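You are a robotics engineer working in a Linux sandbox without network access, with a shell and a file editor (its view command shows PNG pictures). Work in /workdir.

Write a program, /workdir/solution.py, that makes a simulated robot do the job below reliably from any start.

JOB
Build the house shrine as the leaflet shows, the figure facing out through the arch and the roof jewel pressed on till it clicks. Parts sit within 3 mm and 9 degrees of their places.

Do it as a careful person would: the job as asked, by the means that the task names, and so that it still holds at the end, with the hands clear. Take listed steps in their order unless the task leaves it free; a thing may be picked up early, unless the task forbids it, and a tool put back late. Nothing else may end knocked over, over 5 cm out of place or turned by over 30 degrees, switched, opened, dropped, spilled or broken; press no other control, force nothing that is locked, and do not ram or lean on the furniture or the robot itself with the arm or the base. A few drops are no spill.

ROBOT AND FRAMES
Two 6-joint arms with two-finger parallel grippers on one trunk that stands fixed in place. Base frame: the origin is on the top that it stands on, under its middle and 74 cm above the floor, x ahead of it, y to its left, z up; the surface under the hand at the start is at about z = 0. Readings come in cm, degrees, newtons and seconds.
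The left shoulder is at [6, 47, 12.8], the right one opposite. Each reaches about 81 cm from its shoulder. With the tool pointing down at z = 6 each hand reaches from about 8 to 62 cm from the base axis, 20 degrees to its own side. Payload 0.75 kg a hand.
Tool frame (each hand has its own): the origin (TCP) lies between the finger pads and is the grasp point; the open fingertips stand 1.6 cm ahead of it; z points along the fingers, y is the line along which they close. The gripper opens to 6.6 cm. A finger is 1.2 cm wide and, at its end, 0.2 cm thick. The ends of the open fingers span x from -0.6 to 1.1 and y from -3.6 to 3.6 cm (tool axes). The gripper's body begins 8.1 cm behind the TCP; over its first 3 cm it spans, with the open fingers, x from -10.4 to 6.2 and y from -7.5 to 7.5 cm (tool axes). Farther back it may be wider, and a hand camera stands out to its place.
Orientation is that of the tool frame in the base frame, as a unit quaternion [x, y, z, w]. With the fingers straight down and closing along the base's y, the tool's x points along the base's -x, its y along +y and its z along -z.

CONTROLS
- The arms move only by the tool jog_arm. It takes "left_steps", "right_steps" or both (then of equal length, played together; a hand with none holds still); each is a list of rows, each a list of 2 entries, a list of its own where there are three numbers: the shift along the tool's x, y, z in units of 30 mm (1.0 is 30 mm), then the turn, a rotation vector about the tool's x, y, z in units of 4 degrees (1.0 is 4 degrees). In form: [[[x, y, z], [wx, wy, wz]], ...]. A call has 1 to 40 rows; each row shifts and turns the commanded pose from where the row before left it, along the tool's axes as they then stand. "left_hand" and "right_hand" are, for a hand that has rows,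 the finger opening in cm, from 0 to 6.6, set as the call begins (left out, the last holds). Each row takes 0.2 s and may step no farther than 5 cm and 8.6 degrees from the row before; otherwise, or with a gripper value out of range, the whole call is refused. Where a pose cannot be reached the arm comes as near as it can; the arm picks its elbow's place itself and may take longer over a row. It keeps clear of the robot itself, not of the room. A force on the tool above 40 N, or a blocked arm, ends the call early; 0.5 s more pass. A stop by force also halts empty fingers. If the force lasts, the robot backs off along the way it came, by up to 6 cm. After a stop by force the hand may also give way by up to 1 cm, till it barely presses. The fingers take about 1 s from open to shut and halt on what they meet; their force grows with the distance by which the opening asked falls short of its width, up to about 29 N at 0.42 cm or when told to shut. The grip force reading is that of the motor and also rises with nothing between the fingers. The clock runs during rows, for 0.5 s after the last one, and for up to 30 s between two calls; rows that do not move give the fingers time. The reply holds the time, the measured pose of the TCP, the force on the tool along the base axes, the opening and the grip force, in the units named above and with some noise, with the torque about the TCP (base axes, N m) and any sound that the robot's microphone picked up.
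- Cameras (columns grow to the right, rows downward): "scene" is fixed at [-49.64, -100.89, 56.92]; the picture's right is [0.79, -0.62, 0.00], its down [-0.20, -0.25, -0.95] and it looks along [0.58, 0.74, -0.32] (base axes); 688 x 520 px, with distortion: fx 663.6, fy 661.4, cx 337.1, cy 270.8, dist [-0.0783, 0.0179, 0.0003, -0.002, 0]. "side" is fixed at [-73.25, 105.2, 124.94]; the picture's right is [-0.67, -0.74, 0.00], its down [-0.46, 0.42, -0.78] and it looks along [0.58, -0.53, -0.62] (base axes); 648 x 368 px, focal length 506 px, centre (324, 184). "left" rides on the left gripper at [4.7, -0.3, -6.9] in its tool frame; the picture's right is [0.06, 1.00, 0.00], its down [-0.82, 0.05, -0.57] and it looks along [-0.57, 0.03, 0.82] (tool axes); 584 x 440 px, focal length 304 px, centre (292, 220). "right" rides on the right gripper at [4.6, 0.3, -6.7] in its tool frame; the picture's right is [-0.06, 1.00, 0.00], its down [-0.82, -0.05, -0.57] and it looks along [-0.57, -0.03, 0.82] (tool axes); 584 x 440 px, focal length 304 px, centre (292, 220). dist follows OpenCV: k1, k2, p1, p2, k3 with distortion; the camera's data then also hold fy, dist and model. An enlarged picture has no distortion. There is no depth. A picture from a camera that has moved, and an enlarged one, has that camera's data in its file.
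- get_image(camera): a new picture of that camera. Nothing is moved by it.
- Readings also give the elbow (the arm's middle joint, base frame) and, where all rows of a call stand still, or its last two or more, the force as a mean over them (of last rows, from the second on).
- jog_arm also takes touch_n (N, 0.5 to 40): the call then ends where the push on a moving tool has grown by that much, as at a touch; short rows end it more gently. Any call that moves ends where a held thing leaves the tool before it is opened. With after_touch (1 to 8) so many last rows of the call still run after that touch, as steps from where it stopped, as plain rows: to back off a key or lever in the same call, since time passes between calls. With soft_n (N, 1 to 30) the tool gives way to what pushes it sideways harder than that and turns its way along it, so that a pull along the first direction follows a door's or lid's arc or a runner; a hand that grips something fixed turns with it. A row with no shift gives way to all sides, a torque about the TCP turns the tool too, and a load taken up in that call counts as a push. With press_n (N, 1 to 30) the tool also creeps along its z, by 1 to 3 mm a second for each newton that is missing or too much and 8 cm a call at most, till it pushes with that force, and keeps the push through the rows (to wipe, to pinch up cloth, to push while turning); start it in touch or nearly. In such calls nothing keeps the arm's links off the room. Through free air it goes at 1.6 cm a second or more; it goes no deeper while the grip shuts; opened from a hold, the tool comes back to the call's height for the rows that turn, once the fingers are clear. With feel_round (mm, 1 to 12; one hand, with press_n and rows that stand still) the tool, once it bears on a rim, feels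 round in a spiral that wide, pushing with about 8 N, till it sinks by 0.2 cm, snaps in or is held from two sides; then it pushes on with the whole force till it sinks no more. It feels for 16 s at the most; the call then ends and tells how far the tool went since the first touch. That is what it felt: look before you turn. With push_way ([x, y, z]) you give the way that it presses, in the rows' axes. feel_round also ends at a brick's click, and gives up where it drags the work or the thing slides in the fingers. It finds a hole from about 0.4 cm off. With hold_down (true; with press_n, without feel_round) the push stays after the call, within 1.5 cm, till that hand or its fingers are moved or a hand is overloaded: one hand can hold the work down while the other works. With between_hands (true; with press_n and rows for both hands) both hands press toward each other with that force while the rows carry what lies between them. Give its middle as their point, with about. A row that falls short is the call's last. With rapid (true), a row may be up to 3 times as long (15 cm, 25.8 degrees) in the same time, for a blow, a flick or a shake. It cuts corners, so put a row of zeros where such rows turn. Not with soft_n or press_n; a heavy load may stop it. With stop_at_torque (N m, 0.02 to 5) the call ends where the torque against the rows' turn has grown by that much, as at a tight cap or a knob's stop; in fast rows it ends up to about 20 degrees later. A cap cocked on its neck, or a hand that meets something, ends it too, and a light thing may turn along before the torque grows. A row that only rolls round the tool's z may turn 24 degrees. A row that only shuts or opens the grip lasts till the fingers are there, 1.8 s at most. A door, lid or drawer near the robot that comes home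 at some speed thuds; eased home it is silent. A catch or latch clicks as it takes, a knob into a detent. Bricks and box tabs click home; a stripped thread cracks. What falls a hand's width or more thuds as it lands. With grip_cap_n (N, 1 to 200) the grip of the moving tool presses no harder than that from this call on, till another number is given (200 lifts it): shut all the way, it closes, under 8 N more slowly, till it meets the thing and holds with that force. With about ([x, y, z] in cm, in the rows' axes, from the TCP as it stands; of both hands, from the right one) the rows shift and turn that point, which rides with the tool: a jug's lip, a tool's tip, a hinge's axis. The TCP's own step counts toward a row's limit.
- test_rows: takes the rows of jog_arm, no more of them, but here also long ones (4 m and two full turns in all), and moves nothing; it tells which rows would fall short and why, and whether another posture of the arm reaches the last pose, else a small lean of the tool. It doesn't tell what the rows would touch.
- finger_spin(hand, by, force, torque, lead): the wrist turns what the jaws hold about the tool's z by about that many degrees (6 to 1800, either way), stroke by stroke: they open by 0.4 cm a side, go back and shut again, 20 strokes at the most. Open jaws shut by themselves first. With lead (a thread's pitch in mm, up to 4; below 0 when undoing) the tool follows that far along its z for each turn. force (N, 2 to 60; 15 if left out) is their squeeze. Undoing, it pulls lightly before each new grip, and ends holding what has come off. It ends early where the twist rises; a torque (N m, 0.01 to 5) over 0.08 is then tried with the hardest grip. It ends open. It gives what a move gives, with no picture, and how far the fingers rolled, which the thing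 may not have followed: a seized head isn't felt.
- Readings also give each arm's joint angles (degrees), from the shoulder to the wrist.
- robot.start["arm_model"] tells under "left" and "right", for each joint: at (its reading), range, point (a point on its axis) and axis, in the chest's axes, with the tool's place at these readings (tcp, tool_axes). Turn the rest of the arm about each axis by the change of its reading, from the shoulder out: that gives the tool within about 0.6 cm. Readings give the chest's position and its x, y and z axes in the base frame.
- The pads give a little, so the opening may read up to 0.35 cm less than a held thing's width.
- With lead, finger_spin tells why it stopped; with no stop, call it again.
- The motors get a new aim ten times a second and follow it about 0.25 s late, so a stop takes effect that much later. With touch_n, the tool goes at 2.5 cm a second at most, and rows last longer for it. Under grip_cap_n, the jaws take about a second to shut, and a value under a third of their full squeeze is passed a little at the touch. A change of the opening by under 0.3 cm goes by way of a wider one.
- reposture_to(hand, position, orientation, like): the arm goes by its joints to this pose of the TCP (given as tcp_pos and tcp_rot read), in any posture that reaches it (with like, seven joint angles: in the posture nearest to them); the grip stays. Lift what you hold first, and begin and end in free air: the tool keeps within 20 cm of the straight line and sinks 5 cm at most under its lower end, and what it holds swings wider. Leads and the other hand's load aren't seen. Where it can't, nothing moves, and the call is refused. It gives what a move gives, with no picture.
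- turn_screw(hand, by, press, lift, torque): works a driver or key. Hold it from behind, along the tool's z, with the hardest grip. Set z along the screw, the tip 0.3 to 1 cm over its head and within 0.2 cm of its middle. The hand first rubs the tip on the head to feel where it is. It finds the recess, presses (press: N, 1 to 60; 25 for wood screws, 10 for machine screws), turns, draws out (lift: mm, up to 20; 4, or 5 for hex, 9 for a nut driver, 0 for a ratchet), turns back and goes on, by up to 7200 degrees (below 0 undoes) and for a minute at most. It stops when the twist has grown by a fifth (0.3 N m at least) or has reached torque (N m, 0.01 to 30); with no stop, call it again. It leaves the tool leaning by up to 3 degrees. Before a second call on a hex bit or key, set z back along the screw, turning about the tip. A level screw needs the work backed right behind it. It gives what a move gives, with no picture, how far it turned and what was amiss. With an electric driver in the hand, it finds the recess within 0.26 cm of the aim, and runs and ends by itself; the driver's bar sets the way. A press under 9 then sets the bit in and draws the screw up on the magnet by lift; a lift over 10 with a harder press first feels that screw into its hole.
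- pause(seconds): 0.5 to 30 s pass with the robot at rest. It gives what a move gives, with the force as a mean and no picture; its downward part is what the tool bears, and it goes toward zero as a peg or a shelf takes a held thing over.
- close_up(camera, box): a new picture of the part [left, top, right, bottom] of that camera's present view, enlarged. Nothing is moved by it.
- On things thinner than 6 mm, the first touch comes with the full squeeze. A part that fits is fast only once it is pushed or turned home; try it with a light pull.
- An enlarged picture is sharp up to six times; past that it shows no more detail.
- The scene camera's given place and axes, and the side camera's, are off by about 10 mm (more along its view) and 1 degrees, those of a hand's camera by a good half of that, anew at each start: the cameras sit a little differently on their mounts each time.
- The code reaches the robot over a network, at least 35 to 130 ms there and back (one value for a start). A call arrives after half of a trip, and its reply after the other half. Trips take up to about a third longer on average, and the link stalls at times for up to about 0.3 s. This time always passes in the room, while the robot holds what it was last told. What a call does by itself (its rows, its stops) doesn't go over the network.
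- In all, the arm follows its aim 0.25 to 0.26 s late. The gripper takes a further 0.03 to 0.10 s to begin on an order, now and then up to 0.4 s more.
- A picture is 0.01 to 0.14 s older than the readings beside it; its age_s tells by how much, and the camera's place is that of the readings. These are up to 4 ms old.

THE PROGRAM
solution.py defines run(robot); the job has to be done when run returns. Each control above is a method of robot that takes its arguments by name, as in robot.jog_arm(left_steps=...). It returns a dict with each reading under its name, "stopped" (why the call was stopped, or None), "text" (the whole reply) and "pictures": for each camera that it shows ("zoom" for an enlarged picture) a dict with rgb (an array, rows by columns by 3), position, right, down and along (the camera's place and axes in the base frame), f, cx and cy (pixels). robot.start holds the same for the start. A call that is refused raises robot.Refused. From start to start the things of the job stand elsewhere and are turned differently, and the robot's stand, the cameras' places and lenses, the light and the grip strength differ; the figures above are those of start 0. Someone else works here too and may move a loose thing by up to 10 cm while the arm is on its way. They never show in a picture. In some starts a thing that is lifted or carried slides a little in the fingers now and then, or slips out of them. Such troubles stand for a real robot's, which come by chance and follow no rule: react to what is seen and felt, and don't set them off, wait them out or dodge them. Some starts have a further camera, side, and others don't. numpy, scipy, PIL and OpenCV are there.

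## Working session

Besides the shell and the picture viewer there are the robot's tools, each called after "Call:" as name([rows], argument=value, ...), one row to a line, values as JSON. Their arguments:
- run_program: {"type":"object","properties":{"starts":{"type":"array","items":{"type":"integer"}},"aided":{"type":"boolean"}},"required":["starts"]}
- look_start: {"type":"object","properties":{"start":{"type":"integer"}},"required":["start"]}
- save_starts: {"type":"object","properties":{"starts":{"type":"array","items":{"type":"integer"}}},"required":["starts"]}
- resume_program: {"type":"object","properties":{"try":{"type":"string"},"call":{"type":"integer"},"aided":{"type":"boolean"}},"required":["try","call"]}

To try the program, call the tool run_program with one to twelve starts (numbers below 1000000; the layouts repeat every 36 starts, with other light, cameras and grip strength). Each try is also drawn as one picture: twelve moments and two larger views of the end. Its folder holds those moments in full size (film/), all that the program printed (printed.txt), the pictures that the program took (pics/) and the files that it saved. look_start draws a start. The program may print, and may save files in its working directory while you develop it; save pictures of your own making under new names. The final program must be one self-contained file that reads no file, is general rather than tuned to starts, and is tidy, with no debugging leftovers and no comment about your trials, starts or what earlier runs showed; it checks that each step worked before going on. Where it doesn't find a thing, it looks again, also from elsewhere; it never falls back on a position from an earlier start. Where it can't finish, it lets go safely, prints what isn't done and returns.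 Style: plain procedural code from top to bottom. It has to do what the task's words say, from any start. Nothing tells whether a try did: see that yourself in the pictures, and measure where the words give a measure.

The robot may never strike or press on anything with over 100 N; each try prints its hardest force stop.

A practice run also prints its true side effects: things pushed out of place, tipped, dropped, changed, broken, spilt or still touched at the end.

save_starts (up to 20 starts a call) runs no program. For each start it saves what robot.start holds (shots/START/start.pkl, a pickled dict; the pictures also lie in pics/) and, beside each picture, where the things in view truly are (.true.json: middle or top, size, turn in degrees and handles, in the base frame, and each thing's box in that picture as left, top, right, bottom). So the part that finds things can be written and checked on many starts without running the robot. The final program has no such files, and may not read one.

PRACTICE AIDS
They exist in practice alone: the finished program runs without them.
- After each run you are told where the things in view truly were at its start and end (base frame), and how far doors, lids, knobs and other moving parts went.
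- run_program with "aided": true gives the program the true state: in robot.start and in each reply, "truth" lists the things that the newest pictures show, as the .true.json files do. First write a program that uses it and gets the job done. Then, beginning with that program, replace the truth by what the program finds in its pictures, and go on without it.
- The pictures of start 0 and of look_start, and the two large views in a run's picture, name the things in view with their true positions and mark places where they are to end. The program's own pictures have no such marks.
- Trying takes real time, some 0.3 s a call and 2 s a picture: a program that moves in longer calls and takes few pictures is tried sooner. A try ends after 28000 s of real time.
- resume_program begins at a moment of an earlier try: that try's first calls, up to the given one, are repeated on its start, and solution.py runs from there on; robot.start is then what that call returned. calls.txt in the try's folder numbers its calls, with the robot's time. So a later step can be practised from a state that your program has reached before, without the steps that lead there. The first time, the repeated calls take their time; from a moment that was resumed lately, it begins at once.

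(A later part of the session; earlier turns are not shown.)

```bash
cd /workdir && cat src/g_find.py
```

```text
# ---------------------------------------------------------------- finding things

CELL = 0.5
GRID_X, GRID_Y, GRID_Z = np.arange(-12, 80, CELL), np.arange(-68, 76, CELL), np.arange(CELL / 2, 15, CELL)
GROUND = np.stack(np.meshgrid(GRID_X, GRID_Y, [0.5], indexing='ij'), -1)[:, :, 0]
LEANING = pose(R=rot('y', 29))
# The turns at which each kind is sought.
TURNS = dict(base=range(0, 360, 10), leaflet=range(-12, 13, 3), rack=range(0, 360, 6), holder=range(0, 180, 6),
             roof=range(0, 90, 10), ceiling=range(0, 90, 10))
# The turns that look much alike from afar, and are told apart from near.
SPINS = dict(base=(0, 180), rack=(0, 180), holder=(0, 180), figure=range(0, 360, 20), lotus=range(0, 90, 12), roof=range(0, 90, 10),
             post=range(0, 90, 12))
SEEN = set()
LARGE = ['leaflet', 'rack', 'holder', 'roof', 'ceiling']
SMALL = ['figure', 'candlestick 1', 'candlestick 2', 'bowl', 'lotus', 'lid', 'jewel']


def known(but=()):
    return [(SHAPES[kind_of(name)], T) for name, T in THINGS.items() if name not in but]


def usable(view, scene=()):
    """Where the picture shows neither the fingers nor the other arm nor the scene's things."""
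    mask = np.ones(view['img'].shape[:2], np.float32)
    for model, T in view['hand'] + list(scene):
        for piece in model:
            points = apply(T, piece['points'])
            if np.max((points - view['T'][:3, 3]) @ view['T'][:3, 2]) > 3:
                hull = cv2.convexHull(np.clip(project(view, points), -2e4, 2e4).astype(np.int32))
                cv2.fillConvexPoly(mask, hull, 0)
                cv2.polylines(mask, [hull], True, 0, 7)
    balls = np.concatenate(arm_balls(other(view['arm']), view['partner'], hand_balls(WIDE)) + (FIXED_BALLS,))
    depth = (balls[:, :3] - view['T'][:3, 3]) @ view['T'][:3, 2]
    for ball, far in zip(balls, depth):
        if far > ball[3] + 3:
            cv2.circle(mask, [int(v) for v in project(view, ball[:3])], int(ball[3] * view['f'] / far) + 2, 0, -1)
    return mask


def volume(views, scene=(), heights=GRID_Z):
    """For each cell over the table the mean of the tints that the views show there, and how well the table is seen."""
    total = np.zeros((len(heights), len(GRID_X), len(GRID_Y), 4), np.float32)
    seen = np.zeros(total.shape[:3], np.float32)
    for view in views:
        mask, R = usable(view, scene), view['T'][:3, :3]
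        image = tints(view, 1.0) * mask[..., None]
        lens = np.array([[view['f'], 0, view['c'][0] - 0.5], [0, view['f'], view['c'][1] - 0.5], [0, 0, 1]]) @ R.T
        depth = np.float32((GROUND - view['T'][:3, 3]) @ R[:, 2])
        for k, z in enumerate(heights):
            warp = lens @ np.c_[(0, CELL, 0), (CELL, 0, 0), (GRID_X[0], GRID_Y[0], z) - view['T'][:3, 3]]
            far = depth + np.float32((z - 0.5) * R[2, 2])
            weight = (far > 5) * (45 / np.maximum(far, 45)) ** 3
            how = dict(dsize=depth.shape[::-1], flags=cv2.INTER_LINEAR | cv2.WARP_INVERSE_MAP)
            total[k] += cv2.warpPerspective(image, warp, **how) * weight[..., None]
            seen[k] += cv2.warpPerspective(mask, warp, **how) * weight
    return np.moveaxis(total / (seen[..., None] + 0.3), 3, 0).copy(), seen[0]


def whole(name, but=()):
    """The model of a thing together with all that stands in it."""
    return SHAPES[kind_of(name)] + joined((SHAPES[kind_of(part)], T) for part, T in STORED.get(name, {}).items() if part not in but)


def probes(name):
    """Points on a thing's surface and points beside it, each with a tint and a weight."""
    if name == 'leaflet':
        inner = apply(LEANING, list(product([0], range(-20, 21, 4), (0.5, 1.5))) + list(product([0], (-20.3, 20.3), range(1, 12))))
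        outer = np.r_[list(product((-1, -2), range(-20, 21, 4), [0])), apply(LEANING, list(product([0], (-22.3, 22.3), range(1, 12))))]
        return np.r_[inner, outer], np.full(88, 3), np.repeat((1, -1), 44) / 44
    model, found = whole(name), []
    corners = np.concatenate([piece['points'] for piece in model])
    centre, size = (corners.min(0) + corners.max(0)) / 2, norm(np.ptp(corners, axis=0))
    pixels = np.random.default_rng(0).uniform(-0.5, 0.5, (500, 2)) * size
    for azimuth in range(20, 360, 45):
        back = rot('z', azimuth) @ rot('y', -40)
        view = dict(T=pose(centre + back[:, 0] * 200, back @ rot('y', -90)), f=200.0, c=np.zeros(2))
        depth, owner, stuff, normal = cast(view, pixels, [(model, np.eye(4))])
        points = view['T'][:3, 3] + rays(view, pixels) * depth[:, None]
        found.append(np.c_[points, normal, KINDS[stuff]][owner == 0])
    found = np.concatenate(found)
    points, tint, weights = [], [], []
    for t in range(3):
        alike = found[(found[:, 6] == t) & (found[:, 2] < GRID_Z[-1])]
        sides = alike[np.abs(alike[:, 5]) < 0.9]
        for part, depth, sign in ((alike, -0.2, 1), (sides, 1.1, -0.8)):
            part = part[::1 + len(part) // 70]
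            points.append(part[:, :3] + depth * (part[:, 3:6] if sign > 0 else unit(part[:, 3:6] * (1, 1, 0))))
            tint += [t] * len(part)
            weights += [sign * np.sqrt(len(alike) / len(found)) / max(len(part), 1)] * len(part)
    return np.concatenate(points), tint, weights


def peaks(cells, name, allowed=True):
    """The likeliest upright place of a thing in a volume, with its score."""
    points, tint, weights = probes(name)
    pad = 48
    cells = np.pad(cells, ((0, 0), (0, 0), (pad, pad), (pad, pad)))
    best, best_yaw = np.full(GROUND.shape[:2], -1, np.float32), np.zeros(GROUND.shape[:2])
    for yaw in TURNS.get(name, [0]):
        at = np.round(points @ rot('z', yaw).T / CELL + (pad, pad, -0.5)).astype(int)
        score = np.zeros_like(best)
        for (i, j, k), t, weight in zip(np.clip(at, 0, (2 * pad, 2 * pad, len(GRID_Z) - 1)), tint, weights):
            score += np.float32(weight) * cells[t, k, i:i + len(GRID_X), j:j + len(GRID_Y)]
        best_yaw[score > best] = yaw
        best = np.maximum(best, score)
    i, j = np.unravel_index(np.where(allowed, best, -1).argmax(), best.shape)
    return float(best[i, j]), flat(GRID_X[i], GRID_Y[j], 0, best_yaw[i, j])


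def free_ground(but=()):
    """The cells of the table within reach that nothing known stands on."""
    cells, space = GROUND.reshape(-1, 3), obstacles('left', but, partner=False)
    near = np.min([np.linalg.norm(cells - SHOULDER[h], axis=1) for h in SIDE], axis=0)
    free = (box_distance(cells, space) > 1) & (near < 70) & (near > 16) & (np.hypot(cells[:, 0], cells[:, 1]) > 8)
    if 'leaflet' in THINGS:
        local = apply(inv(THINGS['leaflet']), cells)
        free &= ((local[:, 0] < 0) | (np.abs(local[:, 1]) > 21)) & (cells[:, 0] < ROOM['wall'])
    return (free & (cells[:, 0] > 2) & (np.abs(cells[:, 1]) < 56)).reshape(GROUND.shape[:2])


def put(name, T):
    """Note where a thing is, with all that stands in it."""
    THINGS[name] = T
    for part, inside in STORED.get(name, {}).items():
        THINGS[part] = T @ inside


def forget(name):
    for part in [name] + list(STORED.get(name, {})):
        THINGS.pop(part, None)


def bounds(name, T, margin=0.0):
    """The corners of a box round a thing and all that stands in it."""
    points = np.concatenate([block_corners(kind_of(name))] + [
        apply(inside, block_corners(kind_of(part))) for part, inside in STORED.get(name, {}).items()])
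    low, high = points.min(0) - (margin, margin, 0), np.minimum(points.max(0), 25 if name != 'leaflet' else (25, 25, 12)) + margin
    return apply(T, list(product(*zip(low, high))))


def around(x, y, z, size):
    return np.array([(x + i * size, y + j * size, z) for i, j in CORNERS])


def watch(points, zoom=True, **wishes):
    """A picture of the points by whichever free hand gets a view of them, or None."""
    hands = sorted((h for h in SIDE if not ARM[h]['held']), key=lambda h: norm(np.mean(points, axis=0) - SHOULDER[h]))
    for h, make_way in product(hands, (False, True)):
        if make_way and not ARM[other(h)]['held']:
            park(other(h))
        if face(h, points, **wishes):
            return look(h, points if zoom else None)
    return None


def cover(views, times, interest):
    """Add views till the table has been seen so many times wherever it is of interest."""
    interest = interest * free_ground()
    for _ in range(8):
        need = interest * np.clip(1 - volume(views, known(), [1.0])[1] / times, 0, 1)
        need = need * cv2.GaussianBlur(need, (0, 0), 5 / CELL)
        if need.max() < 0.2:
            break
        target = GROUND[np.unravel_index(need.argmax(), need.shape)]
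        near = np.linalg.norm(GROUND - target, axis=2) < 12
        points = GROUND[near & (need > 0.2 * need.max())]
        eyes = [v['T'][:3, 3] for v in views[-3:]]
        view = watch(points[::1 + len(points) // 30], False, far=(30, 44), rise=(45, 85), unlike=eyes)
        views += [view] if view else []
        interest = np.where(near, interest * 0.8, interest)


def standing(name, T):
    """Whether a thing at a pose stands on the table the way it is meant to."""
    return name in STORED or name == 'leaflet' or lean_of(T) < 10 and T[2, 3] < 0.6 and not slots_of(name)


def middle_of(name):
    return np.array([0, 0, block_corners(kind_of(name))[:, 2].max() / 2])


def examine(name, T):
    """Look from near at what may be the thing. Gives the pictures, and its pose if it is."""
    kind, views, points, family = kind_of(name), [], bounds(name, T, 1.0), [name] + list(STORED.get(name, {}))
    size, upright = norm(np.ptp(points, axis=0)), standing(name, T)
    doubt = spread((0.6, 0.6, 0.1), (0.3, 0.3, 3)) if upright else spread(0.4, 3.0, lever=T[:3, :3] @ middle_of(name))
    for _ in range(2):
        fresh = []
        for rise in ((50, 75), (30, 55), (30, 70))[:3 if kind == 'figure' else 2]:
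            eyes = [v['T'][:3, 3] for v in views + fresh]
            view = watch(points, far=(18 + 0.5 * size, 30 + 0.6 * size), rise=rise, skip=family, unlike=eyes)
            fresh += [view] if view else []
        if not fresh:
            break
        views += fresh
        found = recognise(fresh, whole(name), T, doubt, SPINS.get(kind, [0]), known(family))
        if found['share'] > 0.55 and (found['share'] + found['suits'] > 0.88 or name == 'leaflet'):
            return views, found['T']
        if found['share'] < 0.3:
            break
        T = level(found['T']) if upright and name != 'leaflet' else found['T']
    return views, None


def seek(names, views, near=None):
    """Find things on the table, round a place if one is given; their likeliest places are examined from near."""
    interest = np.ones(GROUND.shape[:2]) if near is None else np.exp(-(np.linalg.norm(GROUND - near, axis=2) / 20) ** 4)
    refused = []
    for attempt in range(9):
        missing = [name for name in names if name not in THINGS]
        if not missing:
            break
        ROOM['floor'] = min(max(bounds(name, np.eye(4))[:, 2].max() for name in missing + [n for n in SMALL if n not in SEEN]), 25)
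        cover(views, 2 + min(attempt, 4), interest if attempt < 3 else np.ones_like(interest))
        cells, _ = volume(views, known())
        for name in missing * min(1 + attempt, 3):
            allowed = free_ground() & (interest > 0.3 * (attempt < 3))
            for kind, place, when in refused:
                if kind == kind_of(name) and attempt - when < 6:
                    allowed &= np.linalg.norm(GROUND - place, axis=2) > 2.5 + 0.3 * when
            score, T = peaks(cells, name, allowed)
            if score > 0.12 and name not in THINGS:
                closer, found = examine(name, T @ LEANING if name == 'leaflet' else T)
                views += closer
                if found is None:
                    refused.append((kind_of(name), T[:3, 3], attempt))
                else:
                    put(name, found)
                    SEEN.add(name)
                    if name == 'leaflet':
                        ROOM['wall'] = found[0, 3] + 17
    ROOM['floor'] = 2.0


def require(names):
    missing = [name for name in names if name not in THINGS]
    if missing:
        raise Trouble('not found: ' + ', '.join(missing))


def tumbled(views, name, place, reach):
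    """The poses round a place, however turned, at which a part best suits the views by its main tint."""
    points, kinds, weights = map(np.array, probes(name))
    tint, middle, corner = np.bincount(kinds, np.abs(weights)).argmax(), middle_of(name), (GRID_X[0], GRID_Y[0], GRID_Z[0])
    points, weights = points[kinds == tint] - middle, weights[kinds == tint]
    alike = [([piece for piece in model if KINDS[STUFFS.index(piece['stuff'])] == tint], T) for model, T in known()]
    cells = np.moveaxis(volume(views, alike)[0][tint], 0, -1)
    odds = np.float64(cells * (np.linalg.norm(GROUND - place, axis=2) < reach)[..., None]).ravel() ** 4 + 1e-30
    centres = corner + CELL * np.transpose(np.unravel_index(DICE.choice(len(odds), 6000, p=odds / odds.sum()), cells.shape))
    angles = np.c_[DICE.uniform(0, 360, 6000), DICE.choice((0, 0, 30, 60, 80, 90, 90), 6000), DICE.uniform(0, 360, 6000)]
    turns = Rotation.from_euler('ZYZ', angles, degrees=True).as_matrix()
    for n in range(7):
        at = points @ turns.transpose(0, 2, 1) + centres[:, None]
        i, j, k = np.moveaxis(np.clip(np.round((at - corner) / CELL).astype(int), 0, np.array(cells.shape) - 1), -1, 0)
        lowest = at[:, weights > 0, 2].min(1)
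        score = cells[i, j, k] @ weights + 0.2 * np.minimum(lowest, 0) - 0.02 * np.maximum(lowest - 2.5, 0)
        best = np.argsort(-score)[:100] if n == 0 else score.reshape(100, -1).argmax(1) + 40 * np.arange(100)
        found = [pose(centres[m], turns[m]) for m in best[np.argsort(-score[best])]]
        steps = DICE.normal(size=(4000, 6)) * (1, 1, 1, 0.25, 0.25, 0.25) * 0.7 ** n * (np.arange(4000) % 40 > 0)[:, None]
        centres = np.repeat(centres[best], 40, axis=0) + steps[:, :3]
        turns = Rotation.from_rotvec(steps[:, 3:]).as_matrix() @ np.repeat(turns[best], 40, axis=0)
    distinct = []
    for T in found:
        if len(distinct) < 5 and all(norm((T - P)[:3, 3]) > 1.5 or abs(T[:3, 2] @ P[:3, 2]) < 0.9 for P in distinct):
            distinct.append(T)
    return [T @ pose(R=rot('x', flip)) @ pose(-middle) for T in distinct for flip in (0, 180) if not flip or lean_of(T) > 45]


def slots_of(name):
    """The stands that have a slot for a part, each with that slot."""
    return [(owner, slots[name]) for owner, slots in SLOTS.items() if name in slots]


def settle(name, T):
    """Note where a loose part is. One that is back in its slot belongs to the rack or the holder again."""
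    THINGS[name] = T
    for owner, slot in slots_of(name):
        if norm((THINGS[owner] @ slot - T)[:3, 3]) < 0.55 and lean_of(T) < 5:
            STORED[owner][name] = slot
            put(owner, THINGS[owner])


def find_fallen(name, place):
    """Search round a place for a part that may lie on its side, or stand on something."""
    model, middle, views, place = SHAPES[kind_of(name)], middle_of(name), [], place * (1, 1, 0)
    ROOM['floor'] = 2 * middle[2] + 2.5
    for reach in (7, 14, 9, 30, 18):
        size = min(reach, 12)
        for rise in ((55, 80), (35, 60), (35, 60)):
            view = watch(np.r_[around(*place, size), around(*place[:2], 2 * middle[2], size / 2)], far=(16 + size, 28 + size), rise=rise,
                         skip=list(THINGS), unlike=[v['T'][:3, 3] for v in views[-3:]])
            views += [view] if view else []
        cover(views, 2, 1.0 * (np.linalg.norm(GROUND - place, axis=2) < reach))
        found = []
        for T in [THINGS[owner] @ slot for owner, slot in slots_of(name)] + tumbled(views, name, place, reach):
            shown = [v for v in views if len(outline(v, model, T, known() + v['hand'])['t']) > 10][-4:]
            if shown:
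                b = locate(shown, model, T, spread((0.5, 0.5, 0.9), 6.0, T[:3, :3], T[:3, :3] @ middle), known())
                if box_distance(apply(b['T'], [middle]), obstacles('left', partner=False))[0] > 0.3:
                    found.append((np.mean([likeness(v, model, b['T'], known()) for v in b['views']]) + b['suits'], len(found), b['T']))
        for _, _, T in sorted(found)[:-3:-1]:
            closer, T = examine(name, level(T) if standing(name, T) else T)
            views += closer
            if T is not None:
                ROOM['floor'] = 2.0
                return settle(name, T)
    ROOM['floor'] = 2.0


def find_near(name, place, fallen):
    """Search round a place for a thing: standing on the table, and if it is a part, wherever it may have fallen."""
    for anyhow in (fallen, not fallen):
        if name not in THINGS and anyhow and name not in STORED:
            find_fallen(name, place)
        if name not in THINGS and not anyhow and not slots_of(name):
            seek([name], [], place)
    require([name])
```

```bash
cd /workdir && cat src/a_geom.py src/b_kin.py src/f_plan.py src/h_learn.py
```

```text
import re
from collections import namedtuple
from itertools import product

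import cv2
import numpy as np
from scipy.linalg import block_diag
from scipy.ndimage import percentile_filter
from scipy.sparse.csgraph import dijkstra
from scipy.spatial import ConvexHull
from scipy.spatial.distance import cdist
from scipy.spatial.transform import Rotation


# ---------------------------------------------------------------- poses (4x4, cm)

def pose(p=(0, 0, 0), R=None):
    T = np.eye(4)
    T[:3, 3] = p
    if R is not None:
        T[:3, :3] = R
    return T


def rot(axis, degrees):
    return Rotation.from_euler(axis, degrees, degrees=True).as_matrix()


def from_vec(v):
    return cv2.Rodrigues(np.asarray(v, float))[0]


def to_vec(R):
    return Rotation.from_matrix(R).as_rotvec()


def flat(x, y, z=0.0, yaw=0.0):
    return pose((x, y, z), rot('z', yaw))


def inv(T):
    return pose(-T[:3, :3].T @ T[:3, 3], T[:3, :3].T)


def apply(T, points):
    return np.asarray(points, float) @ T[:3, :3].T + T[:3, 3]


def nudge(T, step):
    """The pose shifted by step[:3] and turned about its origin by step[3:] (outer axes)."""
    return pose(T[:3, 3] + step[:3], from_vec(step[3:]) @ T[:3, :3])


def moved(T, shift):
    return pose(shift) @ T


def raised(T, height):
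    return moved(T, (0, 0, height))


def between(A, B):
    """The step that nudges A onto B."""
    return np.r_[B[:3, 3] - A[:3, 3], to_vec(B[:3, :3] @ A[:3, :3].T)]


def yaw_of(T):
    return np.degrees(np.arctan2(T[1, 0] - T[0, 1], T[0, 0] + T[1, 1]))


def level(T):
    return flat(T[0, 3], T[1, 3], 0, yaw_of(T))


def lean_of(T):
    return np.degrees(np.arccos(np.clip(T[2, 2], -1, 1)))


def wrap(degrees, period=360.0):
    return (degrees + period / 2) % period - period / 2


def unit(v):
    v = np.asarray(v, float)
    return v / (np.linalg.norm(v, axis=-1, keepdims=True) + 1e-12)


def norm(v):
    return float(np.linalg.norm(v))


# ---------------------------------------------------------------- convex solids

def solid(points, stuff, creases=True):
    """A convex piece of one material: its planes, and its edges with the faces beside them."""
    points = np.asarray(points, float)
    hull = ConvexHull(points)
    planes, face = np.unique(np.round(hull.equations, 5) + 0.0, axis=0, return_inverse=True)
    face = face.ravel()
    edges = []
    for i, triangle in enumerate(hull.simplices):
        for k, j in enumerate(hull.neighbors[i]):
            if i < j and planes[face[i], :3] @ planes[face[j], :3] < 0.9999:
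                edges.append((triangle[(k + 1) % 3], triangle[(k + 2) % 3], face[i], face[j]))
    edges = np.array(edges)
    bend = np.sum(planes[edges[:, 2], :3] * planes[edges[:, 3], :3], axis=1)
    return dict(points=points, planes=planes, edges=edges, stuff=stuff, sharp=(bend < 0.6) & creases, round=False)


def stack(levels, stuff, x=0.0, y=0.0, creases=True):
    """A rectangular piece from its (half width, half depth, height) levels."""
    return solid([(x + i * a, y + j * b, z) for a, b, z in levels for i in (-1, 1) for j in (-1, 1)], stuff, creases)


def box(a, b, z0, z1, stuff, x=0.0, y=0.0, creases=True):
    return stack([(a, b, z0), (a, b, z1)], stuff, x, y, creases)


def turned(profile, stuff, x=0.0, y=0.0, squash=1.0, creases=False):
    """A round piece from its (radius, height) profile."""
    angles = np.arange(24) * np.pi / 12
    points = [(x + r * np.cos(a), y + squash * r * np.sin(a), z) for r, z in profile for a in angles]
    return dict(solid(points, stuff, creases), round=(x, y, squash) == (0, 0, 1))


def sheet(outline, half, stuff, creases=True):
    """A plate in the x-z plane from the right half of its outline."""
    return solid([(i * x, j * half, z) for x, z in outline for i in (-1, 1) for j in (-1, 1)], stuff, creases)


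def joined(parts):
    """One model from several, each with its pose."""
    return [dict(piece, points=apply(T, piece['points']), planes=piece['planes'] @ inv(T), round=False) for model, T in parts for piece in model]


# ---------------------------------------------------------------- arm kinematics (degrees)

SIDE = dict(left=1.0, right=-1.0)
SHOULDER = {h: np.array([6.0, 47.0 * s, 12.8]) for h, s in SIDE.items()}
UPPER, CRANK, FORE, HAND = 30.0, 5.955, 30.0, 19.98
JOINTS = [0, 1, 3, 4, 5, 6]
LOWEST = np.array([-170, -95, 26, -170, 12, -171.0])
HIGHEST = np.array([170, 66, 165, 170, 122, 171.0])


def turn_y(a):
    c, s = np.cos(a), np.sin(a)
    return np.array([[c, 0, s], [0, 1, 0], [-s, 0, c]])


def turn_z(a):
    c, s = np.cos(a), np.sin(a)
    return np.array([[c, -s, 0], [s, c, 0], [0, 0, 1]])


def chain(h, q):
    """The tool's pose, and each joint's axis and a point on it."""
    a, sign = np.radians(q), -SIDE[h]
    R0 = turn_z(sign * a[0])
    R1 = R0 @ turn_y(a[1])
    R2 = R1 @ turn_y(a[2])
    R3 = R2 @ turn_z(sign * a[3])
    R4 = R3 @ turn_y(a[4])
    elbow = SHOULDER[h] + R1 @ (CRANK, 0, UPPER)
    wrist = elbow + R2[:, 2] * FORE
    axes = np.array([sign * R0[:, 2], R0[:, 1], R0[:, 1], sign * R2[:, 2], R3[:, 1], sign * R4[:, 2]])
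    points = np.array([SHOULDER[h], SHOULDER[h], elbow, wrist, wrist, wrist])
    return pose(wrist + R4[:, 2] * HAND, R4 @ turn_z(sign * a[5])), axes, points


def forward(h, q):
    return chain(h, q)[0]


def jacobian(h, q):
    """The tool's shift (cm) and turn (radians) for one degree of each joint."""
    T, axes, points = chain(h, q)
    return np.radians(np.vstack([np.cross(axes, T[:3, 3] - points).T, axes.T]))


def inverse(h, T):
    """Joint angles for a tool pose, or for an array of them; the elbow comes out straight where a pose is too far."""
    x, y, z = np.moveaxis(T[..., :3, 3] - HAND * T[..., :3, 2] - SHOULDER[h], -1, 0)
    upper, crank, sign = np.hypot(UPPER, CRANK), np.arctan2(CRANK, UPPER), -SIDE[h]
    bend = np.arccos(np.clip((x * x + y * y + z * z - upper ** 2 - FORE ** 2) / (2 * upper * FORE), -1, 1))
    lift = np.arctan2(np.hypot(x, y), z) - np.arctan2(FORE * np.sin(bend), upper + FORE * np.cos(bend))
    waist, (a, b, c) = np.arctan2(y, x), np.moveaxis(T[..., :3, :3], (-2, -1), (0, 1))
    a, b = np.cos(waist) * a + np.sin(waist) * b, np.cos(waist) * b - np.sin(waist) * a
    a, c = np.cos(lift + bend) * a - np.sin(lift + bend) * c, np.sin(lift + bend) * a + np.cos(lift + bend) * c
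    return np.degrees(np.stack([sign * waist, lift - crank, bend + crank, sign * np.arctan2(b[2], a[2]),
                                np.arccos(np.clip(c[2], -1, 1)), sign * np.arctan2(c[1], -c[0])], -1))


def aim(yaw, tilt=0.0):
    """Fingers down, the camera facing yaw; tilt swings the fingertips that way."""
    return turn_z(np.radians(yaw)) @ turn_y(np.radians(180.0 - tilt))


# ---------------------------------------------------------------- keeping clear of things

THINGS = {}
ROOM = dict(floor=15.0, wall=52.0)
DICE = np.random.default_rng(1)
FINGER_BALLS = [(x, y, z, r) for xs, y, z, r in (
    ((-0.1, 0.65), 0.13, 1.47, 0.13), ((-0.25, 0.27, 0.75), 0.33, 0.7, 0.26), ((-0.45, 0.75), 0.58, -0.3, 0.42), ((-0.7, 0.8), 0.85, -1.5, 0.6),
    ((-1, 1), 1.25, -3, 0.85), ((-1.5, 1.4), 1.5, -4.7, 1.15), ((-1.3, 1.3), 2.0, -6.8, 1.5)) for x in xs]
BODY_BALLS = [(0, y, -10, 2.3) for y in (-5.6, -2.8, 0, 2.8, 5.6)] + [
    (4.9, 0, -7.8, 1.8), (3.5, 0, -10.5, 2.5), (-4, 0, -12, 2.8), (-7.8, 0, -12.5, 3.4), (0, 0, -13.5, 3.8), (0, 0, -17, 3.4), (0, 0, -20.5, 3.6)]
FIXED_BALLS = np.array([(-max(z - 10, 0) * 0.4, 0, z, 5.5 if z < 13 else 3.5) for z in range(3, 70, 5)]
                       + [(*SHOULDER[h][:2], z, r) for h in SIDE for z, r in ((-4, 12), (5, 7.5))])
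BULK = np.array([(0, 0, 0, 1.5)] + BODY_BALLS)


def kind_of(name):
    return name.split()[0]


def block_corners(kind):
    return np.array([(i * a, j * b, z) for a, b, z0, z1, _ in BLOCKS[kind] for i, j in CORNERS for z in (z0, z1)])


def frame_points(kind):
    """Points along the edges of a kind's rough solids."""
    points = []
    for a, b, z0, z1, r in BLOCKS[kind]:
        grid = np.stack(np.meshgrid(*[np.linspace(-1, 1, 2 + int(n / 0.7)) for n in (a, b, (z1 - z0) / 2)]), -1).reshape(-1, 3)
        grid = grid[np.sum(np.abs(grid) == 1, axis=1) > 1]
        across = unit(grid[:, :2]) if r else grid[:, :2]
        points.append(np.c_[across * (a, b), z0 + (grid[:, 2] + 1) * (z1 - z0) / 2])
    return np.concatenate(points)


FRAMES = {kind: frame_points(kind) for kind in BLOCKS}


def hand_balls(gap, held=None):
    """Balls (x, y, z, radius) round the gripper and what it holds, in the tool frame."""
    balls = np.array([(x, s * (gap / 2 + y), z, r) for x, y, z, r in FINGER_BALLS for s in (-1, 1)] + BODY_BALLS)
    if held:
        points = apply(held[1], FRAMES[kind_of(held[0])])
        balls = np.r_[balls, np.c_[points, np.zeros(len(points))]]
    return balls


def arm_balls(h, q, hand):
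    """The balls of the hand and of the links, in the base frame."""
    T, _, points = chain(h, q)
    share = np.linspace(0, 1, 7)[:, None]
    upper, fore = points[1] + share * (points[2] - points[1]), points[2] + share[1:-1] * (points[3] - points[2])
    return np.c_[apply(T, hand[:, :3]), hand[:, 3]], np.r_[np.c_[upper, np.full(7, 4.8)], np.c_[fore, (4.2, 4, 3.4, 3.2, 3.2)]]


def obstacles(h, skip=(), things=None, partner=True):
    """What an arm has to avoid: rounded boxes, and balls."""
    frames, sizes = [pose((0, 0, 50))], [(0, 0, 0, 0)]
    for name, T in (THINGS if things is None else things).items():
        if name not in skip:
            for a, b, z0, z1, r in BLOCKS[kind_of(name)]:
                frames.append(inv(T @ pose((0, 0, (z0 + z1) / 2))))
                sizes.append((a, b, (z1 - z0) / 2, r))
    balls = [FIXED_BALLS]
    if partner:
        mate = ARM[other(h)]
        balls += arm_balls(other(h), mate['q'], hand_balls(mate['gap'], mate['held']))
    return dict(frames=np.array(frames), sizes=np.array(sizes), balls=np.concatenate(balls))


def box_distance(points, space):
    """The distance of each point from the nearest rounded box."""
    local = np.abs(points @ space['frames'][:, :3, :3].transpose(0, 2, 1) + space['frames'][:, None, :3, 3])
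    sizes = space['sizes'][:, None]
    side = local[..., :2] - sizes[..., :2] + sizes[..., 3:]
    side = np.linalg.norm(np.maximum(side, 0), axis=2) + np.minimum(side.max(2), 0) - sizes[..., 3]
    up = local[..., 2] - sizes[..., 2]
    return (np.hypot(np.maximum(side, 0), np.maximum(up, 0)) + np.minimum(np.maximum(side, up), 0)).min(0)


def ball_distance(a, b):
    return (cdist(a[:, :3], b[:, :3]) - a[:, 3:] - b[:, 3]).min()


def body_room(tools):
    """How far the gripper at tool poses stays from the trunk, and from the zones round the arms' feet that the robot keeps out of."""
    x, y, z = np.moveaxis(tools[..., :3, :3] @ BULK[:, :3].T + tools[..., :3, 3:], -2, 0)
    trunk = np.hypot(0.93 * (x + 0.4 * np.maximum(z - 10, 0)), y) - np.interp(z, (10, 18), (5.5, 3.5))
    foot = np.sqrt((x - 6) ** 2 + (np.abs(y) - 47) ** 2 + z ** 2) - 13.7
    return (trunk - BULK[:, 3]).min(-1), (foot - BULK[:, 3]).min(-1)


def clearance(h, q, hand, space):
    """The room left round an arm, and the room to the arms' feet and to what may stand on the table unseen (cm)."""
    front, links = arm_balls(h, q, hand)
    balls = np.r_[front, links[7:]]
    height = balls[:, 2] - balls[:, 3]
    room = min(np.min(box_distance(balls[:, :3], space) - balls[:, 3]), ball_distance(balls, space['balls']),
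               ball_distance(front, links[:9]), np.min(ROOM['wall'] - balls[:, 0] - balls[:, 3]), height[balls[:, 3] > 1].min())
    unseen = np.maximum(ROOM['floor'], np.minimum(np.abs(balls[:, 1]) - 48, 15))
    return np.array([room, min(np.min(height - unseen), body_room(forward(h, q))[1] + 1)])


def home(h):
    return inverse(h, pose((22, 33 * SIDE[h], 28), aim(-35 * SIDE[h])))


def route(h, goal, margin):
    """Legs of joint angles that take an arm to the goal with room to spare, or None."""
    arm, space = ARM[h], obstacles(h)
    space['balls'][len(FIXED_BALLS):, 3] += max(2 * margin - 4, 0)
    hand, nodes = hand_balls(arm['gap'], arm['held']), [arm['q'], goal]
    ends = [clearance(h, q, hand, space) - 0.2 for q in nodes]

    def roomy(q):
        need = np.min([room + np.abs(q - end).max() * np.array([0.08, 0.2]) for room, end in zip(ends, nodes)], axis=0)
        return np.all(clearance(h, q, hand, space) > np.minimum(need, margin))

    def free(i, j):
        count = 2 + int(np.sum(np.abs(nodes[i] - nodes[j]) * (1, 1, 0.8, 0.5, 0.5, 0.2)) / 2.2)
        return all(roomy(q) for q in DICE.permutation(np.linspace(nodes[i], nodes[j], count + 1)[1:-1]))

    known = {}
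    for extra in (0, 40, 120, 240, 400):
        for n in range(extra):
            if n % 5 == 4:
                q = home(h) + DICE.normal(0, 15, 6)
            elif n % 3:
                share = np.clip(DICE.uniform(-0.3, 1.3), 0, 1)
                q = nodes[0] + share * (goal - nodes[0]) + DICE.normal((0, -8, -3, 0, 0, 0), (12, 12, 14, 15, 18, 15)) * (0.7 + extra / 200)
            else:
                q = inverse(h, moved(forward(h, nodes[n % 2]), DICE.normal((0, 0, 1), 0.55) * DICE.uniform(2, 14)))
            q = np.clip(q, LOWEST + arm['offset'], HIGHEST + arm['offset'])
            if roomy(q):
                nodes.append(q)
        scaled = np.array(nodes) * (1, 1, 0.8, 0.6, 0.6, 0.5)
        cost = cdist(scaled, scaled) + 12
        for (i, j), fine in known.items():
            cost[i, j] = cost[j, i] = cost[i, j] if fine else 0
        for _ in range(150):
            total, before = dijkstra(cost, indices=0, return_predecessors=True)
            if np.isinf(total[1]):
                break
            way = [1]
            while way[0]:
                way.insert(0, before[way[0]])
            for i, j in zip(way, way[1:]):
                if (i, j) not in known:
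                    known[i, j] = known[j, i] = free(i, j)
                if not known[i, j]:
                    cost[i, j] = cost[j, i] = 0
                    break
            else:
                return [[nodes[i]] for i in way[1:]]
    return None


def go(h, goal, rest=2, margins=(2.0, 3.5, 1.2)):
    """Take an arm round all obstacles to the goal. Tells whether it has got there."""
    for margin in margins:
        legs = route(h, goal, margin)
        if legs and permitted(h, legs) and follow(h, legs, rest, 0.8 if ARM[h]['held'] else 1.0):
            return True
    return False


def park(h):
    if np.abs(home(h) - ARM[h]['q']).max() > 5:
        go(h, home(h), 0)


def hidden_share(eye, points, space, more_balls):
    """How many of the points a box or a ball hides from the eye."""
    frames, sizes = space['frames'], space['sizes']
    half = sizes[:, None, :3] - sizes[:, None, 3:] * (0.15, 0.15, 0)
    start = points @ frames[:, :3, :3].transpose(0, 2, 1) + frames[:, None, :3, 3]
    way = (eye - points) @ frames[:, :3, :3].transpose(0, 2, 1) + 1e-9
    near, far = (-np.sign(way) * half - start) / way, (np.sign(way) * half - start) / way
    hidden = ((near.max(2) < far.min(2)) & (near.max(2) > 0.01) & (near.max(2) < 1)).any(0)
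    balls, way = np.r_[space['balls'], more_balls], eye - points
    arms = balls[:, None, :3] - points
    t = np.clip(np.sum(arms * way, axis=2) / np.sum(way * way, axis=1), 0, 1)
    return np.mean(hidden | (np.linalg.norm(arms - t[..., None] * way, axis=2) < balls[:, 3:]).any(0))


def vantages(h, points, far=(24, 38), rise=(25, 65), skip=(), unlike=(), spare=None):
    """Joint angles from which the hand's camera sees the points, the best first; unlike holds eyes to differ from."""
    arm, space, sight = ARM[h], obstacles(h), obstacles(h, skip)
    hand, centre, found = hand_balls(arm['gap'], arm['held']), np.mean(points, axis=0), []
    if spare is not None:
        space['balls'] = np.r_[space['balls'], spare]
    for _ in range(2500):
        back = turn_z(DICE.uniform(-np.pi, np.pi)) @ turn_y(-np.radians(DICE.uniform(*rise)))
        R = back @ turn_y(-np.pi / 2) @ turn_z(DICE.uniform(-np.pi, np.pi)) @ turn_z(np.pi / 2) @ turn_y(DICE.uniform(0, 0.4)) @ turn_z(-np.pi / 2)
        eye = centre + back[:, 0] * DICE.uniform(*far)
        T = pose(eye, R) @ inv(arm['mount'])
        q = inverse(h, T)
        if slack(h, q) < 2 or abs(q[3]) > 100 or q[0] > 110 or clearance(h, q, hand, space).min() < 2.5:
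            continue
        uv = project(camera(h, q), points)
        outside = np.mean(np.any((uv < 10) | (uv > arm['lens']['size'] - 10), axis=1))
        hidden = hidden_share(eye, points, sight, np.c_[apply(T, hand[:28, :3]), hand[:28, 3] * 1.3])
        if hidden + outside > 0.7:
            continue
        alike = max([0] + [(unit(eye - centre) @ unit(e - centre)) ** 2 for e in unlike])
        found.append((5 * (hidden + outside) + 3 * alike + np.abs(q - arm['q']).max() / 100, len(found), q))
        if len(found) == 120:
            break
    return [q for cost, _, q in sorted(found)]


def face(h, points, **wishes):
    """Move a hand to where its camera sees the points, if it can."""
    return any(go(h, q, 3, [2.0]) for q in vantages(h, points, **wishes)[:5])


# ---------------------------------------------------------------- calibrating the arms on the base

def fit_mount(h, view):
    """Find how the camera sits on the gripper from where it sees the fingers."""
    arm = ARM[h]
    model = [solid(apply(inv(arm['mount']), piece['points']), 'black', False) for piece in fingers(arm['gap'], False)]
    views = [dict(v, T=np.eye(4), img=v['img'][:int(0.6 * len(v['img']))], layers={}, hand=[]) for v in view]
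    found = body(model, np.eye(4), spread((0.4, 0.4, 0.8), 0.5))
    search(views, found)
    fit(views, [found])
    if found['share'] > 0.5:
        arm['mount'] = arm['mount'] @ inv(found['T'])


def refreshed(view):
    """The view as the present calibration places it."""
    h = view['arm']
    tool = forward(h, view['read'] + ARM[h]['offset'])
    return dict(view, T=tool @ ARM[h]['mount'], hand=[(view['hand'][0][0], tool)], white=ARM[h]['white'])


def calibrate(views, mounts):
    """Adjust joint offsets, mounts and the base's place till all sightings of the base agree."""
    sigma = np.r_[np.tile(np.r_[1.5, 1.5, 1.5, 4, 4, 4, [0.08] * 3, [0.005] * 3, [0.12] * 3], 2), 50, 50, 5]
    for _ in range(6):
        x = np.concatenate([np.r_[ARM[h]['offset'], between(mounts[h], ARM[h]['mount']), SHOULDER[h] - NOMINAL[h]] for h in SIDE] + [np.zeros(3)])
        H, g = np.diag(sigma ** -2.0), -x / sigma ** 2
        for view in views:
            if 'sighting' in view:
                h = view['arm']
                tool, axes, points = chain(h, view['read'] + ARM[h]['offset'])
                eye = tool @ ARM[h]['mount']
                seen, R = eye @ view['sighting'], tool[:3, :3]
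                J, first = np.zeros((6, 33)), 15 * (h == 'right')
                J[:, first:first + 6] = np.radians(np.vstack([np.cross(axes, seen[:3, 3] - points).T, axes.T]))
                J[:3, first + 6:first + 15] = np.c_[R, np.cross(R.T, seen[:3, 3] - eye[:3, 3]).T, np.eye(3)]
                J[3:, first + 9:first + 12] = R
                J[[0, 1, 5], [30, 31, 32]] = -1
                miss, W = between(seen, THINGS['base']), np.linalg.inv(spread((0.06, 0.06, 0.08), (0.25, 0.25, 0.12)))
                W = W / (1 + np.sqrt(miss @ W @ miss) / 5)
                H, g = H + J.T @ W @ J, g + J.T @ W @ miss
        step = np.linalg.solve(H, g)
        for h, part in zip(SIDE, (step[:15], step[15:30])):
            ARM[h]['offset'] = ARM[h]['offset'] + part[:6]
            ARM[h]['command'] = ARM[h]['command'] + part[:6]
            ARM[h]['mount'] = nudge(ARM[h]['mount'], part[6:12])
            SHOULDER[h] += part[12:]
        THINGS['base'] = nudge(THINGS['base'], np.r_[step[30:32], 0, 0, 0, step[32]])
    take_in(LINK['reply'])


def sight_base(view, guesses, doubt):
    """Note in the view where it shows the base, as seen from the camera."""
    found = max((locate([view], SHAPES['base'], guess, doubt) for guess in guesses), key=lambda b: b['share'])
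    T = found['T']
    shown = np.mean(np.all(np.abs(project(view, apply(T, block_corners('base'))) / view['img'].shape[1::-1] - 0.5) < 0.5, axis=1))
    if found['share'] > 0.72 and shown > 0.7:
        view['sighting'] = inv(view['T']) @ T
        return T
    return None


def first_sight(view):
    """Search a single view for the base."""
    _, T = peaks(volume([view])[0], 'base')
    return sight_base(view, [T @ flat(0, 0, 0, yaw) for yaw in (0, 180)], spread(1.3, 4.0))


def learn_arms():
    """Find the base, and calibrate both arms and cameras on it. Gives the views taken."""
    views, mounts = [], {h: ARM[h]['mount'] for h in SIDE}
    park('right')
    for h in SIDE:
        own, eyes = [], []
        for attempt in range(14):
            sighted = sum('sighting' in v for v in own)
            if sighted == 7:
                break
            points = apply(THINGS['base'], block_corners('base')) if 'base' in THINGS else around(28, 2, 0, 12)
            face(h, points, far=(30, 44), rise=(32, 80), unlike=eyes, skip=['base'])
            own.append(look(h))
            eyes.append(own[-1]['T'][:3, 3])
            ARM[h]['white'] = np.median([whiteness(v['img']) for v in own], axis=0).astype(np.float32)
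            if attempt == 1:
                fit_mount(h, own)
                mounts[h] = ARM[h]['mount']
            own[-1] = refreshed(own[-1])
            T = sight_base(own[-1], [THINGS['base']], spread(1.3, 2.5)) if sighted > 1 else first_sight(own[-1])
            if T is not None:
                THINGS.setdefault('base', flat(T[0, 3], T[1, 3], 0, yaw_of(T)))
                calibrate(views + own, mounts)
        if sum('sighting' in v for v in own) < 4:
            raise Trouble('the %s camera does not find the base' % h)
        views += own
        park(h)
    return [refreshed(v) for v in views]
```

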